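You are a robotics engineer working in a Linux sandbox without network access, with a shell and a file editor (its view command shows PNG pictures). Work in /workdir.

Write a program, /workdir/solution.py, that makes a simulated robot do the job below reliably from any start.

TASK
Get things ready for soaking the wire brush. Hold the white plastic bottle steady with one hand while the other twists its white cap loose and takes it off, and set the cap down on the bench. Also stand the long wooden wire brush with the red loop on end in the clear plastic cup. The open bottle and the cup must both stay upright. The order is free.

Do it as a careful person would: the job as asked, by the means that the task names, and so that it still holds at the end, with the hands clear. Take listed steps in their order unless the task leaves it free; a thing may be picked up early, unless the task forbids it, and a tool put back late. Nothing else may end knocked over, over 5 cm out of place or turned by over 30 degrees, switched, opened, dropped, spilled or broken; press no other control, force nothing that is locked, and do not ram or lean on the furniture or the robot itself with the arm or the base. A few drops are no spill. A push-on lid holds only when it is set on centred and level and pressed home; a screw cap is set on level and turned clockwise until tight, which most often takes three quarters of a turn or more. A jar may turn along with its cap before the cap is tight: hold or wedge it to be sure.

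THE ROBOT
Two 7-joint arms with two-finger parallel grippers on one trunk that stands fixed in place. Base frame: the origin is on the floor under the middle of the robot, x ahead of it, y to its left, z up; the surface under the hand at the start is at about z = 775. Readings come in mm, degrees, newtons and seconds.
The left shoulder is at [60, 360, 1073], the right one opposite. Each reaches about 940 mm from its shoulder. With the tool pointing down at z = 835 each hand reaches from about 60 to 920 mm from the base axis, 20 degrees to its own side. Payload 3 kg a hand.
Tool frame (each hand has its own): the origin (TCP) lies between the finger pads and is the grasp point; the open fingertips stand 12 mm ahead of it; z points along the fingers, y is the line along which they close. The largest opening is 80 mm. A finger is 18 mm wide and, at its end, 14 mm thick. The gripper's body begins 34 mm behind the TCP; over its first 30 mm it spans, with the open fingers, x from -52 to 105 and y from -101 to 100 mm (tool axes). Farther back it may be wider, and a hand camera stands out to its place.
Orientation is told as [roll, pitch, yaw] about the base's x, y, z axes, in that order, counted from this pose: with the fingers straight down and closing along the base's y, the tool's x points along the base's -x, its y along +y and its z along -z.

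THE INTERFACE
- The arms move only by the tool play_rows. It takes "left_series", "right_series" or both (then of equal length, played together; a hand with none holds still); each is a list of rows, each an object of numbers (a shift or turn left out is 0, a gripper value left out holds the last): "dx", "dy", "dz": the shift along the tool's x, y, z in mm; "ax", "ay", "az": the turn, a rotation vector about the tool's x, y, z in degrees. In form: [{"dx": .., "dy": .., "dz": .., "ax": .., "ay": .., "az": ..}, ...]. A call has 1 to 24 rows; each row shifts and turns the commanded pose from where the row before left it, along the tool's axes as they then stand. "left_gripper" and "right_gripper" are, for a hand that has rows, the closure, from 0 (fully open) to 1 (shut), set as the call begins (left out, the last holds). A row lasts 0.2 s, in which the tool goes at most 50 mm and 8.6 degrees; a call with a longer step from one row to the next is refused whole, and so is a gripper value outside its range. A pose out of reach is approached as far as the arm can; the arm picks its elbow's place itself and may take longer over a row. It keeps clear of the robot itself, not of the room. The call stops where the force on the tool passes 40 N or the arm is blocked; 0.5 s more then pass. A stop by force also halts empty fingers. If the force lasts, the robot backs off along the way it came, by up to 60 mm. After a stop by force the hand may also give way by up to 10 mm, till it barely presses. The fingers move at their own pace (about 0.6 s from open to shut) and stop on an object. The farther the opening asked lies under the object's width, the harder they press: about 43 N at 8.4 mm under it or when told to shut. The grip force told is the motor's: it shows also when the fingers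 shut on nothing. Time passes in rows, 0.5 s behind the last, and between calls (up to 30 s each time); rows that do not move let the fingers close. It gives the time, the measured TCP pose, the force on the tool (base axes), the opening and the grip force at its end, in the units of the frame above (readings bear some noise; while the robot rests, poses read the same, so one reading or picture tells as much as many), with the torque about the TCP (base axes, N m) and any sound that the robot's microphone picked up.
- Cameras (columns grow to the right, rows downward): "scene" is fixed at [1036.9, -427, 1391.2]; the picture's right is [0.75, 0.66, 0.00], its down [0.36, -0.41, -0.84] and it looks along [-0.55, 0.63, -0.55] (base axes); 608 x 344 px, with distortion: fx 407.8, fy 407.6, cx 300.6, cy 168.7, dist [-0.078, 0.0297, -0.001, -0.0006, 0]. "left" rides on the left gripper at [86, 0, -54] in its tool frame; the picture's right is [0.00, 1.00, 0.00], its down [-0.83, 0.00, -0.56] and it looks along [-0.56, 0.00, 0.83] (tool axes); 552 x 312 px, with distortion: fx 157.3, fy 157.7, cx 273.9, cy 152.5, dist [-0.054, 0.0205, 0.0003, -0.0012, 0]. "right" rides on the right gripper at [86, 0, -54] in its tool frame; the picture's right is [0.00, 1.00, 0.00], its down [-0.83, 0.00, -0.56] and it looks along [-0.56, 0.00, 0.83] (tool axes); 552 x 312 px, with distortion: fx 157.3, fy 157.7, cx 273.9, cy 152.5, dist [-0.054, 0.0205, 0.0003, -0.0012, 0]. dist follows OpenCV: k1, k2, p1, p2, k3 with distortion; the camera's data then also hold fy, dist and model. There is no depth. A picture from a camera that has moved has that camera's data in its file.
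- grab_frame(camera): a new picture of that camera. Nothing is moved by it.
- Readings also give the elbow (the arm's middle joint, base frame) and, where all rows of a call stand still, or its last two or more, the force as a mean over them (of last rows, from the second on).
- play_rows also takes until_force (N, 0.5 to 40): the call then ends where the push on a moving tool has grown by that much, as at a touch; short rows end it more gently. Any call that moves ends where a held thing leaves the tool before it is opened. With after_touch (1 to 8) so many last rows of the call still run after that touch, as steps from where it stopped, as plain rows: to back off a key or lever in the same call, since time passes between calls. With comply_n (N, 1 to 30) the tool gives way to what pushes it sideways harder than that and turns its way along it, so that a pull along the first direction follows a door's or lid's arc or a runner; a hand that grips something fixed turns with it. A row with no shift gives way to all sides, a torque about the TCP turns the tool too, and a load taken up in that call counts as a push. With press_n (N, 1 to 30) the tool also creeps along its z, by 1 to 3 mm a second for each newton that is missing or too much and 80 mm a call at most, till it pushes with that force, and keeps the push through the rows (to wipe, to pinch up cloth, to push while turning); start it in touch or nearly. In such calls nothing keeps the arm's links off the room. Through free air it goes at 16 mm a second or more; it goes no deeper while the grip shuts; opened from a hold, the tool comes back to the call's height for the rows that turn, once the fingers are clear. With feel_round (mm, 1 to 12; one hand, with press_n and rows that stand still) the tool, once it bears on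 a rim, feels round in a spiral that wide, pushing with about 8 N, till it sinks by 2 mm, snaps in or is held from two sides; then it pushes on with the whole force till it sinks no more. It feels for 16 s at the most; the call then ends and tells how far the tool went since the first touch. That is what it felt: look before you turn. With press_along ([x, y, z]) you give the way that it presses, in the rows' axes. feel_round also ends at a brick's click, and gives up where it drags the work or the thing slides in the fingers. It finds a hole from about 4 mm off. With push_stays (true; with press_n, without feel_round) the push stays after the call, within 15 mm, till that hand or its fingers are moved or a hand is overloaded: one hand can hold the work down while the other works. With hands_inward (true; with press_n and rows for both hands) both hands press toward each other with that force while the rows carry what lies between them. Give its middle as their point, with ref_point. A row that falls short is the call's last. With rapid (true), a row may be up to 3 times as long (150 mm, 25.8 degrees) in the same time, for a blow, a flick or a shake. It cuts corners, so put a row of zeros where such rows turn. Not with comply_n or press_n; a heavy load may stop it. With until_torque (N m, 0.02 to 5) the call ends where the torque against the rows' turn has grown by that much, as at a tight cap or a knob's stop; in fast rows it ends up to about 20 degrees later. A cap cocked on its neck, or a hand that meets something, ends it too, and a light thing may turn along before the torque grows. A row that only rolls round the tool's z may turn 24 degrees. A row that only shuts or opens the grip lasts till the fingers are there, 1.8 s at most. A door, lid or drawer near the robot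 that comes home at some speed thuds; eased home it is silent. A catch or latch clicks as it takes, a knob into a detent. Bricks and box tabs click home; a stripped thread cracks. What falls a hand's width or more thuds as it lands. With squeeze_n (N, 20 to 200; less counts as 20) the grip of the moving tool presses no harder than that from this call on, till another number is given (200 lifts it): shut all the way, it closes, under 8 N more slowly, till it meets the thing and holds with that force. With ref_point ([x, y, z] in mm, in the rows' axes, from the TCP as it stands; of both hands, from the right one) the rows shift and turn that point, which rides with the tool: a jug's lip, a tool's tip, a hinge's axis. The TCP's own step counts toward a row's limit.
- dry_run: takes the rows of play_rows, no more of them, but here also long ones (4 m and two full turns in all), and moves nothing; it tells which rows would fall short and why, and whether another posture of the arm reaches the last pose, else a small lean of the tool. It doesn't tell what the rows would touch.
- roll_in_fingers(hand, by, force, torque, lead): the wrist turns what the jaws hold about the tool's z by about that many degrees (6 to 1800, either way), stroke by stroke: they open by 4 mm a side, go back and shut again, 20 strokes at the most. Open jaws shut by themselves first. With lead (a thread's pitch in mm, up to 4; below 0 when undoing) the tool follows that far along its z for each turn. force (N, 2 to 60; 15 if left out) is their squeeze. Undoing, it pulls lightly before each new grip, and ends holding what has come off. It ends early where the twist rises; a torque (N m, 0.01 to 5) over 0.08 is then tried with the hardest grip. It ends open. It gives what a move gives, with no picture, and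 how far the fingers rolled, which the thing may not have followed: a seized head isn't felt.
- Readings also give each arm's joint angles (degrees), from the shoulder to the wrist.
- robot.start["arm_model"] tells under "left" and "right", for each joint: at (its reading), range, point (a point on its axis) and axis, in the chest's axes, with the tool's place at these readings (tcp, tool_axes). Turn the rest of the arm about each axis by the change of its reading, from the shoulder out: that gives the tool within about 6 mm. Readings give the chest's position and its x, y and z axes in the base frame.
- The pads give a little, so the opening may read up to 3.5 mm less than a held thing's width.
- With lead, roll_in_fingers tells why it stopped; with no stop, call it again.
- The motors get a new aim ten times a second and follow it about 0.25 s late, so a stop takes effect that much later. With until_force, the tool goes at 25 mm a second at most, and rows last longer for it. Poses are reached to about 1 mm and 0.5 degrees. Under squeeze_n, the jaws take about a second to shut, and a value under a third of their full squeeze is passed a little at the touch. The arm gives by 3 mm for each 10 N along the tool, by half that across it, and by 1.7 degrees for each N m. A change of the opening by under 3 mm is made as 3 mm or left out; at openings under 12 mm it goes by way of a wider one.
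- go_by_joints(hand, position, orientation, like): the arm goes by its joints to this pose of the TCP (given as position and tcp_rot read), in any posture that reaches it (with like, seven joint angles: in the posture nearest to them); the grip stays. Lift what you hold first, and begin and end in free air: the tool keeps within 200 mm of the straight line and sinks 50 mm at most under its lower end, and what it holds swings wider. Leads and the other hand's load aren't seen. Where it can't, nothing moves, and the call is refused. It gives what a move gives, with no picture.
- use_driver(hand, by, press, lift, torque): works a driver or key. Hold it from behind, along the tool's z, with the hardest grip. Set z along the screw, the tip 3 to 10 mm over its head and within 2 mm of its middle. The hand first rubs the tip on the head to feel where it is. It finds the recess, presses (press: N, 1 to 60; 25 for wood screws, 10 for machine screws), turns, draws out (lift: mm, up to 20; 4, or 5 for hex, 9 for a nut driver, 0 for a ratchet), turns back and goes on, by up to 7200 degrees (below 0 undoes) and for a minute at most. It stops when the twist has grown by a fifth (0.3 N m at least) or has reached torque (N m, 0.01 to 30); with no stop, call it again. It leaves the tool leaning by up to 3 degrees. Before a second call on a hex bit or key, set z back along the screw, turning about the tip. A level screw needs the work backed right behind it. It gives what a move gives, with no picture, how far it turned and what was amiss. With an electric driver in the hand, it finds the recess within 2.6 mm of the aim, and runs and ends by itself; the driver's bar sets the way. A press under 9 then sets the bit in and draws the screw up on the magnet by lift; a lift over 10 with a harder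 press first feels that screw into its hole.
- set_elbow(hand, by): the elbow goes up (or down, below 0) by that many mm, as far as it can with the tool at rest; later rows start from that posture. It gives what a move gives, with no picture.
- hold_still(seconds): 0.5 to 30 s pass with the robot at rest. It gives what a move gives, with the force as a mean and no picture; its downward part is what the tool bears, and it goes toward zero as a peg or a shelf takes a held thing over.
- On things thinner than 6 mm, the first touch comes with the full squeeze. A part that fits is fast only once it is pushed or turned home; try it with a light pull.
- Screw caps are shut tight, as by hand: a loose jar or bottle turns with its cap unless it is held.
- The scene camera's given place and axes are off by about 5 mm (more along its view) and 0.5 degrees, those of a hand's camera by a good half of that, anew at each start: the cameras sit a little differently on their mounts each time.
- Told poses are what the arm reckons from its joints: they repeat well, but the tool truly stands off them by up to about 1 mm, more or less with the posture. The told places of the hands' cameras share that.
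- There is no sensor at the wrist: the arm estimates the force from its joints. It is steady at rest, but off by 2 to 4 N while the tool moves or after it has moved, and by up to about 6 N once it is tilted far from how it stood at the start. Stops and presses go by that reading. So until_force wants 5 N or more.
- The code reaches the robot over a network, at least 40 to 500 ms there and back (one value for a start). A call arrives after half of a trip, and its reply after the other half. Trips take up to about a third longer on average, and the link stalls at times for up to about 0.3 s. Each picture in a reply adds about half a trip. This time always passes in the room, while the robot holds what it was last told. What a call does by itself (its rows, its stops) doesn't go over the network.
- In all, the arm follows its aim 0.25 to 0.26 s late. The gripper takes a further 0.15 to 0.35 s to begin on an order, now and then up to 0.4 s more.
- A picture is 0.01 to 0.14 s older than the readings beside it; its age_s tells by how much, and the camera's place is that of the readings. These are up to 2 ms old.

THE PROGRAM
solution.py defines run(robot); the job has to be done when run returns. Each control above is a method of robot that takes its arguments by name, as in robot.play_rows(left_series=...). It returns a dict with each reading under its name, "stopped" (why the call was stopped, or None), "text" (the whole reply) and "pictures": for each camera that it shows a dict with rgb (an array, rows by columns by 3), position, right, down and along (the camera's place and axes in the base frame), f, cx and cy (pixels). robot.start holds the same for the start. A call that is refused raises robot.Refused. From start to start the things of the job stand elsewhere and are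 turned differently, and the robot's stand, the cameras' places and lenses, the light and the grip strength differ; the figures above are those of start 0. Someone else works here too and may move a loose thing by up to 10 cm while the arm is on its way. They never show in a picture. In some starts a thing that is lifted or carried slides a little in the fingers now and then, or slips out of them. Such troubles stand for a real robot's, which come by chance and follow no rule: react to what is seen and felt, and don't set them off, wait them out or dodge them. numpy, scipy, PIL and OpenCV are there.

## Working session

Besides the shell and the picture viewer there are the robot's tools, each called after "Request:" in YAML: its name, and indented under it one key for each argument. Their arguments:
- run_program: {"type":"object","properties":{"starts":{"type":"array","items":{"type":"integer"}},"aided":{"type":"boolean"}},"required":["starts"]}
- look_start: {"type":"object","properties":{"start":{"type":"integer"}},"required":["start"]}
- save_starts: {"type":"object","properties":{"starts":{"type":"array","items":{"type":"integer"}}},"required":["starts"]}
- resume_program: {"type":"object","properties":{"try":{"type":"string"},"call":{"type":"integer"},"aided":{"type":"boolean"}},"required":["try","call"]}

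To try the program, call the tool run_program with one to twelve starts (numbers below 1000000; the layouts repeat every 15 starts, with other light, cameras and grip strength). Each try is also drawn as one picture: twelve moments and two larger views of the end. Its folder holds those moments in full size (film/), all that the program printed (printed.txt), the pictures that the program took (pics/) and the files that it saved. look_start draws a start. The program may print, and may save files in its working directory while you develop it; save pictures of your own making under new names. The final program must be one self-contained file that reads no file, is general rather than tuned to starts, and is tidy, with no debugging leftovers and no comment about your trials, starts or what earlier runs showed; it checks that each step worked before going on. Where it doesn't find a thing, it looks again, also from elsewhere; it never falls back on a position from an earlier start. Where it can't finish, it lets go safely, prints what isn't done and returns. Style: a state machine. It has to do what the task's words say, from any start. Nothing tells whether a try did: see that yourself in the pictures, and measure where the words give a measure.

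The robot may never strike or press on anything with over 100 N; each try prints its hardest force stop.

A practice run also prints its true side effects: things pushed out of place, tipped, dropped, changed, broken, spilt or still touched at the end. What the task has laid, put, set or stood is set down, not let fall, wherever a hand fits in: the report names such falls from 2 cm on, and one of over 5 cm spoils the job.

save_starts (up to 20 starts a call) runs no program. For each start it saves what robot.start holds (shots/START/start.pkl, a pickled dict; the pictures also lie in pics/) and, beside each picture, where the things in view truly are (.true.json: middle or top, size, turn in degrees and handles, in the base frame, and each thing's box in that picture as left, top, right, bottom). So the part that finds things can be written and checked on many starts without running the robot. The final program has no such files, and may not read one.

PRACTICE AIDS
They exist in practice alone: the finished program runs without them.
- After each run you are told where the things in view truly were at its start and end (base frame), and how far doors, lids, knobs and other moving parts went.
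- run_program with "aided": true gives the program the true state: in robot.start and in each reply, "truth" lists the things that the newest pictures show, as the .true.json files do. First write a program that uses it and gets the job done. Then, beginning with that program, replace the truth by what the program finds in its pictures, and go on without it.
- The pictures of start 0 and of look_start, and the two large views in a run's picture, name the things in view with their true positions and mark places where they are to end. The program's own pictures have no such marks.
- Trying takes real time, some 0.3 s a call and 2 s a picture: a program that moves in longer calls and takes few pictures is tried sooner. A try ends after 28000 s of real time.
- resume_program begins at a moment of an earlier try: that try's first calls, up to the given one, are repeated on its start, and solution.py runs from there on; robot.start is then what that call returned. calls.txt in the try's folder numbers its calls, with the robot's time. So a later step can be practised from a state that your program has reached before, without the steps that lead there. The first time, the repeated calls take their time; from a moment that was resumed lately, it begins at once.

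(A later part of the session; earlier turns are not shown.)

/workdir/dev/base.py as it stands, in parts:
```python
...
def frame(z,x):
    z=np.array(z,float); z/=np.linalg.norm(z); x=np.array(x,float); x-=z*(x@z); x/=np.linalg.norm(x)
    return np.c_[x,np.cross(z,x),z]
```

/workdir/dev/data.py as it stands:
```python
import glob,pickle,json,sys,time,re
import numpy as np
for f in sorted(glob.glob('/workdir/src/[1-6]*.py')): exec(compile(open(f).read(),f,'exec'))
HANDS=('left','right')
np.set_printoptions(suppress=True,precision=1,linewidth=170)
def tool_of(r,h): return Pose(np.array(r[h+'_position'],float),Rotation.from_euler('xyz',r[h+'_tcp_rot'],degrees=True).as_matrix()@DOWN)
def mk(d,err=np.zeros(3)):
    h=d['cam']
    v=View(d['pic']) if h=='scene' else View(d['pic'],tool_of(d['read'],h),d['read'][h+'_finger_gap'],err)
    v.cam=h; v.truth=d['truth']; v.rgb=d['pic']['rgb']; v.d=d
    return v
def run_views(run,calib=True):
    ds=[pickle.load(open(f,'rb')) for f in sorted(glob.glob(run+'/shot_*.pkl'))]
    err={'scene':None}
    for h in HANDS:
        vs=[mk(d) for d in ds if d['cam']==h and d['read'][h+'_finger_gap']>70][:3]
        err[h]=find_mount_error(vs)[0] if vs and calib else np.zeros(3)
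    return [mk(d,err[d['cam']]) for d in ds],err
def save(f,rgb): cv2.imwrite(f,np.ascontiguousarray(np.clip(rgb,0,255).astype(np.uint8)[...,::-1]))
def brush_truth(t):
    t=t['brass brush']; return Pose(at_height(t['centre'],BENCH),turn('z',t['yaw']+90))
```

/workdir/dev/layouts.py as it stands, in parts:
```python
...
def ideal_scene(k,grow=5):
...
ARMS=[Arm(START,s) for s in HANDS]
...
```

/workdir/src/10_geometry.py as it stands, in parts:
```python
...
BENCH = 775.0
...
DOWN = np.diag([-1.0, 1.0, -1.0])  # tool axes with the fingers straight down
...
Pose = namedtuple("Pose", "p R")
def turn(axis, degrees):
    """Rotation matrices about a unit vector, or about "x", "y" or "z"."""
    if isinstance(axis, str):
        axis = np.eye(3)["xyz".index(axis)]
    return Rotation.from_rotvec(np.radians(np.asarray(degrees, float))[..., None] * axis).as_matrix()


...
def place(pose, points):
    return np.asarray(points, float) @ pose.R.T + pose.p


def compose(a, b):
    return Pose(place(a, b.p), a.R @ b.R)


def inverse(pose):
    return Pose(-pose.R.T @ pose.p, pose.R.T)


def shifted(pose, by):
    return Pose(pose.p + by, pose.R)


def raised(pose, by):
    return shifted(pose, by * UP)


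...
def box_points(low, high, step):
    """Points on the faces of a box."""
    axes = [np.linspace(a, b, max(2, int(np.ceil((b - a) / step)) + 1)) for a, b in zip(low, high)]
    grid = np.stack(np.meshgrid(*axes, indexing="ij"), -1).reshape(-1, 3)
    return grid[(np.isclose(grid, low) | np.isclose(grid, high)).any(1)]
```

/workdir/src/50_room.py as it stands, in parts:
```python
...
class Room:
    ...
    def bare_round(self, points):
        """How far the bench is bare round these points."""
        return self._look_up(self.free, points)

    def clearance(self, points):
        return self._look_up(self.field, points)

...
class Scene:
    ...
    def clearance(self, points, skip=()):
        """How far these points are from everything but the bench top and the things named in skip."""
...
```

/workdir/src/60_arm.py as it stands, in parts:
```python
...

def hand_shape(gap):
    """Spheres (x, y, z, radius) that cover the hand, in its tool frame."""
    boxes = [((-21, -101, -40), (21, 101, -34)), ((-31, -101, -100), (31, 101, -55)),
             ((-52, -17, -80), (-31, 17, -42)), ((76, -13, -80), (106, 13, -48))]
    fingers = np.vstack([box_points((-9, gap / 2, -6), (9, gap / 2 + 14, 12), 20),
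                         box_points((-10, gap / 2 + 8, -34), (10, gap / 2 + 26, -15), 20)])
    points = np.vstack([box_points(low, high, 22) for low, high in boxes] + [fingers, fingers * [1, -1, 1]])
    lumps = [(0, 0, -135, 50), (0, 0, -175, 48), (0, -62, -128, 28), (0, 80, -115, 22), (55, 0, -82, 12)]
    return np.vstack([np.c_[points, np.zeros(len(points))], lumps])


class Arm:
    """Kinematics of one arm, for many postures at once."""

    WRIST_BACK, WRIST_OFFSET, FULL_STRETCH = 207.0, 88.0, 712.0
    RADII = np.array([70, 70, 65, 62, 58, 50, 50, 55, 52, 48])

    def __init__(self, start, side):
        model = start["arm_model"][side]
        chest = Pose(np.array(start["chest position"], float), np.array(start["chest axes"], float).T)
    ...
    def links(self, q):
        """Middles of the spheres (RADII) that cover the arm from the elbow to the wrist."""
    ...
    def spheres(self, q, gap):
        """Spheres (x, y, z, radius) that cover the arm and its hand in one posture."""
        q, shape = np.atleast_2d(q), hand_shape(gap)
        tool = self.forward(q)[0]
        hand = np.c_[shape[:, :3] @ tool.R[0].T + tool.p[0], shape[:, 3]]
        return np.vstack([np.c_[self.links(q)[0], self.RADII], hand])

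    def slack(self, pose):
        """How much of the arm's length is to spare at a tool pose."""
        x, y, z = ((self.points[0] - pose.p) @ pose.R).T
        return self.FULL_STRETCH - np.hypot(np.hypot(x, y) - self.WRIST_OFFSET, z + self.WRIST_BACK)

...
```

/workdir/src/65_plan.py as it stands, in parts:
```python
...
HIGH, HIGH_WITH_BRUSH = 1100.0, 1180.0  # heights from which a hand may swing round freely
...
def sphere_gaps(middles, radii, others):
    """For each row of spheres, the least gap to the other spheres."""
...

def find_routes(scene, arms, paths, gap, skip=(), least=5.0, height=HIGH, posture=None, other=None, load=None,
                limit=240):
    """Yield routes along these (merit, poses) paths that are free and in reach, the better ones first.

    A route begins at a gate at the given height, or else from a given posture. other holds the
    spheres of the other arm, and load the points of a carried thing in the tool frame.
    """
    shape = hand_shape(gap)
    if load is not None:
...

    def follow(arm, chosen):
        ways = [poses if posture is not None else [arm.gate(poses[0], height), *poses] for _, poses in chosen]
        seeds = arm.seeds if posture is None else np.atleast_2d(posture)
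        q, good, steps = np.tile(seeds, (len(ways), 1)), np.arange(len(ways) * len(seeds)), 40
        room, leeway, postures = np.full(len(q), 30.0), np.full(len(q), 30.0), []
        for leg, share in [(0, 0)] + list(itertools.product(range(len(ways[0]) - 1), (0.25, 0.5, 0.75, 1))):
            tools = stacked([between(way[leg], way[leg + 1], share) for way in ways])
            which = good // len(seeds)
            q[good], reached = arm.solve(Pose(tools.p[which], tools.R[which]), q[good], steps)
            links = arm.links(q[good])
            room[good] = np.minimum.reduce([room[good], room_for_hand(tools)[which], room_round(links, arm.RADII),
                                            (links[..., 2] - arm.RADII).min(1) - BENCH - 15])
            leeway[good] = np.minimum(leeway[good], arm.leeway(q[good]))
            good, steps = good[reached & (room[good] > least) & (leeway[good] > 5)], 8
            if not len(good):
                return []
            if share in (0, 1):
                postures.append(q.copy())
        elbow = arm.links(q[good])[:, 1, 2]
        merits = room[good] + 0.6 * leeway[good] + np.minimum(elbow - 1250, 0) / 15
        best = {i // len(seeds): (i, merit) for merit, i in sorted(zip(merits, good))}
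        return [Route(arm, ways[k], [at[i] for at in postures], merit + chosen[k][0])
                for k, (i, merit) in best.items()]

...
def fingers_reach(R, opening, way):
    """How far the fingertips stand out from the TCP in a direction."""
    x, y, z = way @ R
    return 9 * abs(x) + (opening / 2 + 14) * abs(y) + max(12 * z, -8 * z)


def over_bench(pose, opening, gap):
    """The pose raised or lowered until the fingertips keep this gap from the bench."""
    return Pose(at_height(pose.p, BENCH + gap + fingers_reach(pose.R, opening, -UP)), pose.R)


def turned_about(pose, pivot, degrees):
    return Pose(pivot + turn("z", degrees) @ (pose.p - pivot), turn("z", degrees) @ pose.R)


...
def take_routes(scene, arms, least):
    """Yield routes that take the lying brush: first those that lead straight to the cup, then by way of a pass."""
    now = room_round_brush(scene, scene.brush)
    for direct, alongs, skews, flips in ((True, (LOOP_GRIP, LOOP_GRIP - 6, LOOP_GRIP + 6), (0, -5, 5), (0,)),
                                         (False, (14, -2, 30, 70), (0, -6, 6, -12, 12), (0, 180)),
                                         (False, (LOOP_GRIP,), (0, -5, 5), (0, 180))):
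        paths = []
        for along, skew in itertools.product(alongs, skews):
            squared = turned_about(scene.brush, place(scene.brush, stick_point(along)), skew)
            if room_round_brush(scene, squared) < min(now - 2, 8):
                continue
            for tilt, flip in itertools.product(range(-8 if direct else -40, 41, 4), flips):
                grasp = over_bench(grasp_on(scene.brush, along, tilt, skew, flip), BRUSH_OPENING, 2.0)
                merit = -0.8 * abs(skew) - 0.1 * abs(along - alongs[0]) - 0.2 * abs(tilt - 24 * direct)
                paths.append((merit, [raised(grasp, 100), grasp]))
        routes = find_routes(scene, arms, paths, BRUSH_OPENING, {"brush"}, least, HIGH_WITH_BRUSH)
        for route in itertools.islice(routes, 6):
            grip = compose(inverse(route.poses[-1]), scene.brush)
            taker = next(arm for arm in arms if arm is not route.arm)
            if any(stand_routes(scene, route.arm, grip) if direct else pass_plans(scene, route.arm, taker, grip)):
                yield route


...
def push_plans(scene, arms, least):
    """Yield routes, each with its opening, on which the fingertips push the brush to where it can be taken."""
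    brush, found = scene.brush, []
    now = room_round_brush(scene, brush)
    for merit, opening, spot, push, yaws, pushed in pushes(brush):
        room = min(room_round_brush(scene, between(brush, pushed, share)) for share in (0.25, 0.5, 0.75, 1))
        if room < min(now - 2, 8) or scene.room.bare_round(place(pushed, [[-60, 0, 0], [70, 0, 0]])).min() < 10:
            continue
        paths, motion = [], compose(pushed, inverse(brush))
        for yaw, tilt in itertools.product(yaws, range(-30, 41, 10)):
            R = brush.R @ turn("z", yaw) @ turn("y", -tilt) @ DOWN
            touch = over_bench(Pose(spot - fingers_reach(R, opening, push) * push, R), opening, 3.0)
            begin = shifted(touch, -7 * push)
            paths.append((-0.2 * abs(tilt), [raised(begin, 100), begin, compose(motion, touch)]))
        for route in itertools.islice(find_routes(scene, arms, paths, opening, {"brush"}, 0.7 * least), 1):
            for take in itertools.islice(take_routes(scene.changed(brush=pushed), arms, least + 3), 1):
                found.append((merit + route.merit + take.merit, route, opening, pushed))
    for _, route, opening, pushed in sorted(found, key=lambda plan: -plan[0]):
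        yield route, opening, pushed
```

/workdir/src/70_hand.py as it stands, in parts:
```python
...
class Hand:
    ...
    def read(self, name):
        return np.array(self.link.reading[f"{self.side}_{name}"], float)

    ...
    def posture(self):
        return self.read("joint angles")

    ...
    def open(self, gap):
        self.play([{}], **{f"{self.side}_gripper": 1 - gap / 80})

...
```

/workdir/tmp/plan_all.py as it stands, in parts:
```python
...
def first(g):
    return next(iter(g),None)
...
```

View /workdir/tmp/m.png

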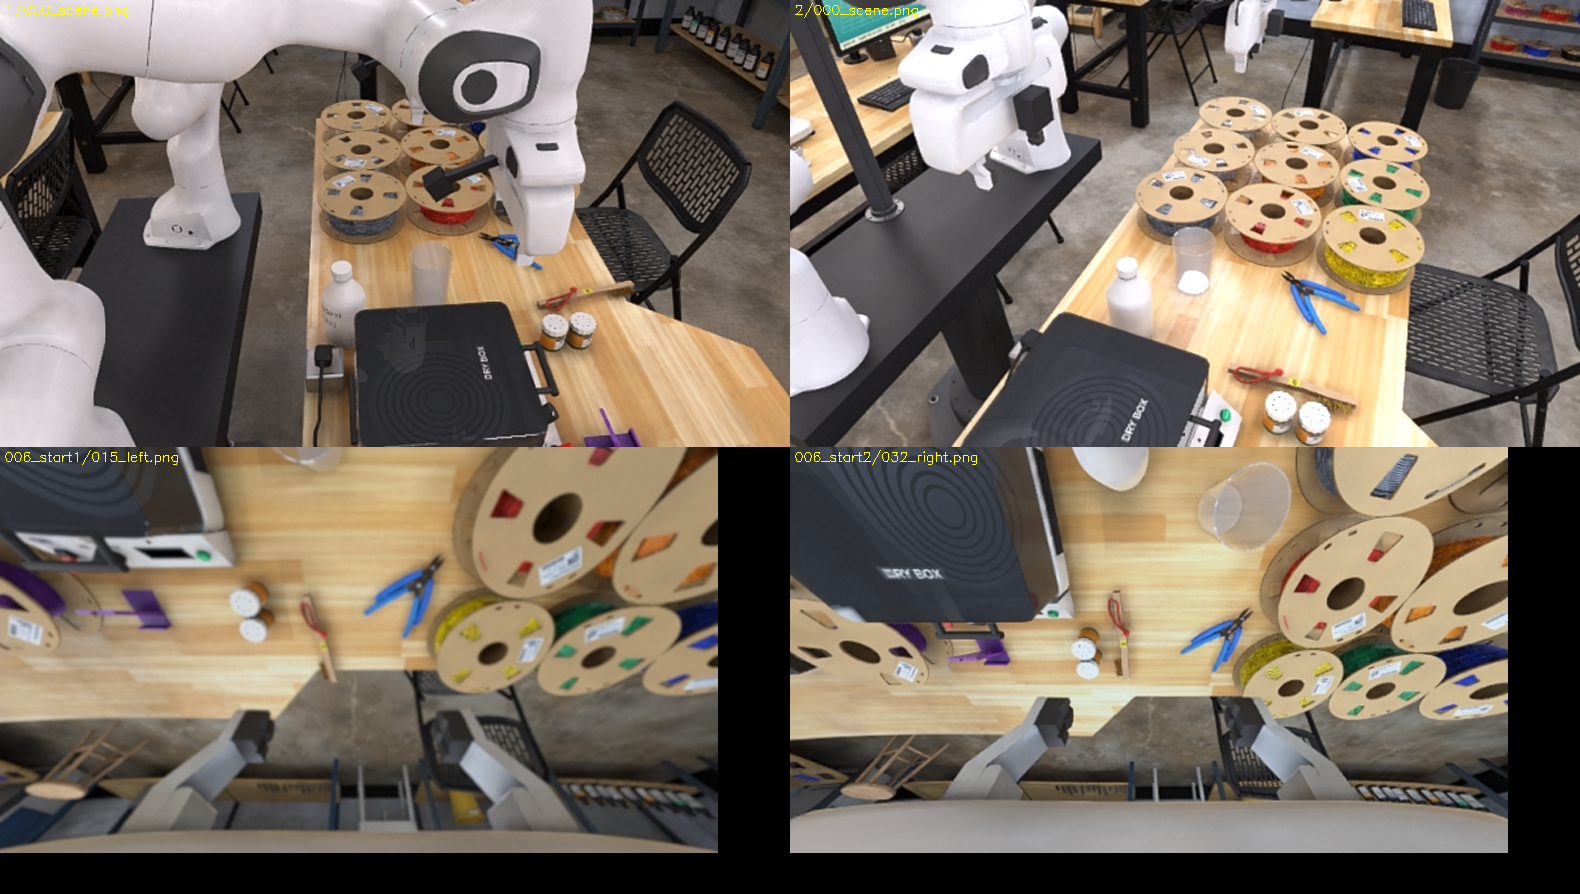

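```bash
cd /workdir && python - <<'EOF'
s=open('src/65_plan.py').read()
a=s.index('def find_routes('); b=s.index('    def follow(arm, chosen):')
s=s[:a]+'''def find_routes(scene, arms, paths, gap, skip=(), least=5.0, height=HIGH, posture=None, other=None, limit=240):
    """Yield routes along these (merit, poses) paths that are free and in reach, the better ones first.

    A route begins at a gate at the given height, or else from a given posture. The fingers may
    touch the bench and the brush, and the hand the things named in skip; other holds the spheres
    of the other arm.
    """
    body, fingers = hand_body(), hand_fingers(gap)

    def room_round(middles, radii, skip):
        gaps = (scene.clearance(middles, skip) - radii).min(-1)
        return gaps if other is None else np.minimum(gaps, sphere_gaps(middles, radii, other))

    def room_over_bench(middles, radii):
        return np.minimum(room_round(middles, radii, skip), (middles[..., 2] - radii).min(-1) - BENCH + 4)

    def room_for_hand(tools):
        bulk, tips = (part[:, :3] @ tools.R.transpose(0, 2, 1) + tools.p[:, None] for part in (body, fingers))
        return np.minimum(room_over_bench(bulk, body[:, 3]), room_round(tips, 0, {*skip, "brush"}))

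'''+s[b:]
s=s.replace('''            links = arm.links(q[good])
            room[good] = np.minimum.reduce([room[good], room_for_hand(tools)[which], room_round(links, arm.RADII),
                                            (links[..., 2] - arm.RADII).min(1) - BENCH - 15])
''','''            room[good] = np.minimum.reduce([room[good], room_for_hand(tools)[which],
                                            room_over_bench(arm.links(q[good]), arm.RADII)])
''')
s=s.replace('BRUSH_OPENING, {"brush"}, least,','BRUSH_OPENING, (), least,').replace('opening, {"brush"}, 0.7 * least','opening, (), 0.7 * least')
s=s.replace('''        if room < min(now - 2, 8) or scene.room.bare_round(place(pushed, [[-60, 0, 0], [70, 0, 0]])).min() < 10:''','''        if room < min(now - 2, 8) or scene.room.bare_round(place(pushed, [[-40, 0, 0], [40, 0, 0]])).min() < 5:''')
s=s.replace('''        for yaw, tilt in itertools.product(yaws, range(-30, 41, 10)):
            R = brush.R @ turn("z", yaw) @ turn("y", -tilt) @ DOWN''','''        for yaw, tilt, roll in itertools.product(yaws, range(-30, 31, 10), (0,) if opening else (0, -14, 14)):
            R = brush.R @ turn("z", yaw) @ turn("y", -tilt) @ turn("x", roll) @ DOWN''').replace("paths.append((-0.2 * abs(tilt), [raised(begin","paths.append((-0.2 * (abs(tilt) + abs(roll)), [raised(begin")
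open('src/65_plan.py','w').write(s)
s=open('src/60_arm.py').read()
a=s.index('def hand_shape(gap):'); b=s.index('class Arm:')
s=s[:a]+'''def as_spheres(points):
    return np.c_[points, np.zeros(len(points))]


def hand_body():
    """Spheres (x, y, z, radius) that cover the hand without its fingers, in its tool frame."""
    boxes = [((-21, -101, -40), (21, 101, -34)), ((-31, -101, -100), (31, 101, -55)),
             ((-52, -17, -80), (-31, 17, -42)), ((76, -13, -80), (106, 13, -48))]
    lumps = [(0, 0, -135, 50), (0, 0, -175, 48), (0, -62, -128, 28), (0, 80, -115, 22), (55, 0, -82, 12)]
    return np.vstack([as_spheres(box_points(low, high, 22)) for low, high in boxes] + [lumps])


def hand_fingers(gap):
    finger = np.vstack([box_points((-9, gap / 2, -6), (9, gap / 2 + 14, 12), 20),
                        box_points((-10, gap / 2 + 8, -34), (10, gap / 2 + 26, -15), 20)])
    return as_spheres(np.vstack([finger, finger * [1, -1, 1]]))


'''+s[b:]
s=s.replace("q, shape = np.atleast_2d(q), hand_shape(gap)","q, shape = np.atleast_2d(q), np.vstack([hand_body(), hand_fingers(gap)])")
open('src/60_arm.py','w').write(s)
EOF
export OMP_NUM_THREADS=1; (python tmp/plan_all.py 0 1 2 3 4 5 6 7 > tmp/a.txt 2>&1 &  python tmp/plan_all.py 8 9 10 11 12 13 14 > tmp/b.txt 2>&1; wait); cat tmp/a.txt tmp/b.txt | sed 's/ q=\[[^]]*\]//g' | grep -v "pass\|stand"
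```

```text
== 0 ((530, 115), (698, -48), (803, 104, 0), (0, 0))
  take(14) [1.2s] s=-2 left p=[800. 102. 789.] yaw=-96 tilt=0 m=18
== 1 ((376, -45), (538, 32), (845, 7, -79), (-150, 0))
  push(14) op=0 [4.7s] [-6. 31.  0.] 28deg left p=[755.  31. 792.] yaw=73 tilt=20 m=11
  take(14) [1.9s] s=-70 left p=[771.  54. 789.] yaw=158 tilt=0 m=15
== 2 ((557, -117), (618, 29), (847, -133, -88), (-50, -100))
  NONE [8.6s]
== 3 ((638, 74), (705, -78), (883, -49, -102), (0, -50))
  take(9) [1.3s] s=-70 right p=[814. -39. 791.] yaw=173 tilt=12 m=11
== 4 ((652, -35), (635, 102), (896, 56, -86), (-50, 0))
  take(14) [0.7s] s=-76 left p=[821.  45. 792.] yaw=-176 tilt=24 m=28
== 5 ((410, -97), (427, 80), (808, -57, -107), (-100, -50))
  take(14) [0.8s] s=-82 right p=[728. -38. 792.] yaw=163 tilt=24 m=36
== 6 ((541, -86), (713, 69), (531, 91, 79), (0, -50))
  take(14) [0.9s] s=70 right p=[464. 112. 792.] yaw=-179 tilt=28 m=12
== 7 ((525, 48), (606, -88), (779, -55, -107), (-100, -50))
  take(14) [1.2s] s=-70 left p=[711. -39. 789.] yaw=163 tilt=0 m=21
== 8 ((520, -97), (652, -16), (823, -90, 76), (0, -100))
  take(14) [1.1s] s=70 right p=[757. -65. 790.] yaw=166 tilt=4 m=30
== 9 ((409, 81), (536, 73), (819, -82, -87), (-100, -50))
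  push(9) op=0 [8.9s] [ 1. 22.  0.] 20deg left p=[736. -67. 795.] yaw=-102 tilt=24 m=13
  take(14) [0.8s] s=-82 right p=[740. -41. 792.] yaw=163 tilt=28 m=34
== 10 ((603, -7), (837, -40), (753, 4, 0), (-50, -100))
  take(9) [2.3s] s=30 left p=[750.  34. 791.] yaw=90 tilt=12 m=17
== 11 ((581, -125), (715, -54), (595, 54, 92), (0, -100))
  push(14) op=0 [6.9s] [  3. -13.   0.] 12deg left p=[513.  59. 792.] yaw=-106 tilt=20 m=26
  take(14) [1.1s] s=70 left p=[528.  32. 792.] yaw=26 tilt=24 m=16
== 12 ((523, 19), (642, 40), (846, -54, 80), (-50, -50))
  take(14) [1.2s] s=70 right p=[778. -34. 791.] yaw=170 tilt=12 m=26
== 13 ((595, 76), (707, -27), (803, 54, 0), (0, -50))
  take(14) [1.0s] s=14 left p=[800.  68. 791.] yaw=96 tilt=20 m=11
== 14 ((411, 81), (470, -91), (845, -1, -71), (-100, -50))
  push(14) op=0 [4.7s] [-2. 13.  0.] 12deg right p=[769. -27. 794.] yaw=99 tilt=17 m=30
  take(14) [0.7s] s=-82 right p=[762.  -3. 792.] yaw=-173 tilt=24 m=34
```

```bash
cd /workdir && cat > tmp/dbg.py <<'EOF'
exec(open('/workdir/dev/data.py').read()); exec(open('/workdir/dev/layouts.py').read())
for k,grow in ((2,5),(2,0)):
    sc=ideal_scene(k,grow); brush=sc.brush; print('==',k)
    for along,edge in ((-78,-19),(-95,-10),(-60,-17),(-35,-5)):
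        spot=place(brush,[along,edge,0]); push=brush.R[:,1]; pushed=shifted(turned_about(brush,spot,-20),50*push); opening=0
        res=[]; sh=np.vstack([hand_body(),hand_fingers(0)]); motion=compose(pushed,inverse(brush))
        for yaw, tilt,roll in itertools.product(range(0,360,15), range(-40, 41, 10),(0,-14,14,-24,24)):
            R = brush.R @ turn("z", yaw) @ turn("y", -tilt) @turn('x',roll)@ DOWN
            touch = over_bench(Pose(spot - fingers_reach(R, opening, push) * push, R), opening, 3.0)
            begin = shifted(touch, -7 * push); end=compose(motion,touch)
            P=place(begin,sh[:,:3]); c=sc.clearance(P,{'brush'})-sh[:,3]; nb=len(hand_body()); c[:nb]=np.minimum(sc.clearance(P[:nb]),P[:nb,2]-771)-sh[:nb,3]
            sl=[min(a.slack(begin),a.slack(end),a.slack(shifted(touch,50*push))) for a in ARMS]
            if max(sl)>8: res.append((c.min().round(),yaw,tilt,roll,np.round(sl),sh[c.argmin()],P[c.argmin()]+[50,100,0]))
        print(along)
        for r in sorted(res,key=lambda r:-r[0])[:3]: print('    ',*r)
EOF
python tmp/dbg.py
```

```text
== 2
-78
     9.0 270 30 14 [-14.  20.] [106. -13. -48.   0.] [792.2  37.5 780.1]
     7.0 240 20 24 [-20.  17.] [-52.   0. -42.   0.] [ 788.6 -101.1  850.6]
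     6.0 195 0 24 [-39.  18.] [  0.  -60.6 -34.    0. ] [800.3 -13.4 801.1]
-95
     11.0 210 10 24 [-22.  18.] [ 21.  -40.4 -34.    0. ] [796.1 -16.4 806.7]
     9.0 105 -30 0 [-9. 16.] [ 21. 101. -34.   0.] [706.9 -99.  832.8]
     9.0 240 20 14 [-26.  17.] [-52.  17. -42.   0.] [ 793.1 -102.2  855.1]
-60
     13.0 90 -20 -14 [-37.  26.] [ 31. 101. -55.   0.] [727.7 -94.5 833. ]
     13.0 270 20 14 [-37.  26.] [-52. -17. -42.   0.] [ 812.9 -108.6  847.4]
     8.0 90 -10 -14 [-51.  47.] [ 31. 101. -55.   0.] [727.9 -99.2 828.2]
-35
     7.0 90 -10 -14 [-64.  20.] [  9. -14.  12.   0.] [879.7 -66.7 787.8]
     7.0 90 0 -14 [-80.  39.] [ 21.  -20.2 -34.    0. ] [874.9 -75.8 830.9]
     7.0 270 0 14 [-80.  39.] [-21.   20.2 -34.    0. ] [874.9 -75.8 830.9]
== 2
-78
     9.0 240 20 24 [-20.  17.] [  21. -101.  -34.    0.] [734.5 -13.3 780.1]
     9.0 270 30 14 [-14.  20.] [106. -13. -48.   0.] [792.2  37.5 780.1]
     8.0 255 20 14 [-32.  23.] [-52. -17. -42.   0.] [ 786.3 -104.7  847.4]
-95
     14.0 105 -30 0 [-9. 16.] [ 21. 101. -34.   0.] [706.9 -99.  832.8]
     14.0 255 20 14 [-13.  35.] [-52.   0. -42.   0.] [785.4 -98.7 851.3]
     12.0 240 20 14 [-26.  17.] [ 21.   80.8 -34.    0. ] [882.9 -69.3 837.4]
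-60
     14.0 90 -20 -14 [-37.  26.] [  9. -14.  12.   0.] [855.2 -82.  790.5]
     14.0 270 20 14 [-37.  26.] [-9. 14. 12.  0.] [855.2 -82.  790.5]
     13.0 90 -10 -14 [-51.  47.] [ 31. 101. -55.   0.] [727.9 -99.2 828.2]
-35
     7.0 90 -10 -14 [-64.  20.] [  9. -14.  12.   0.] [879.7 -66.7 787.8]
     7.0 90 0 -14 [-80.  39.] [ 21.  -20.2 -34.    0. ] [874.9 -75.8 830.9]
     7.0 270 0 14 [-80.  39.] [-21.   20.2 -34.    0. ] [874.9 -75.8 830.9]
```

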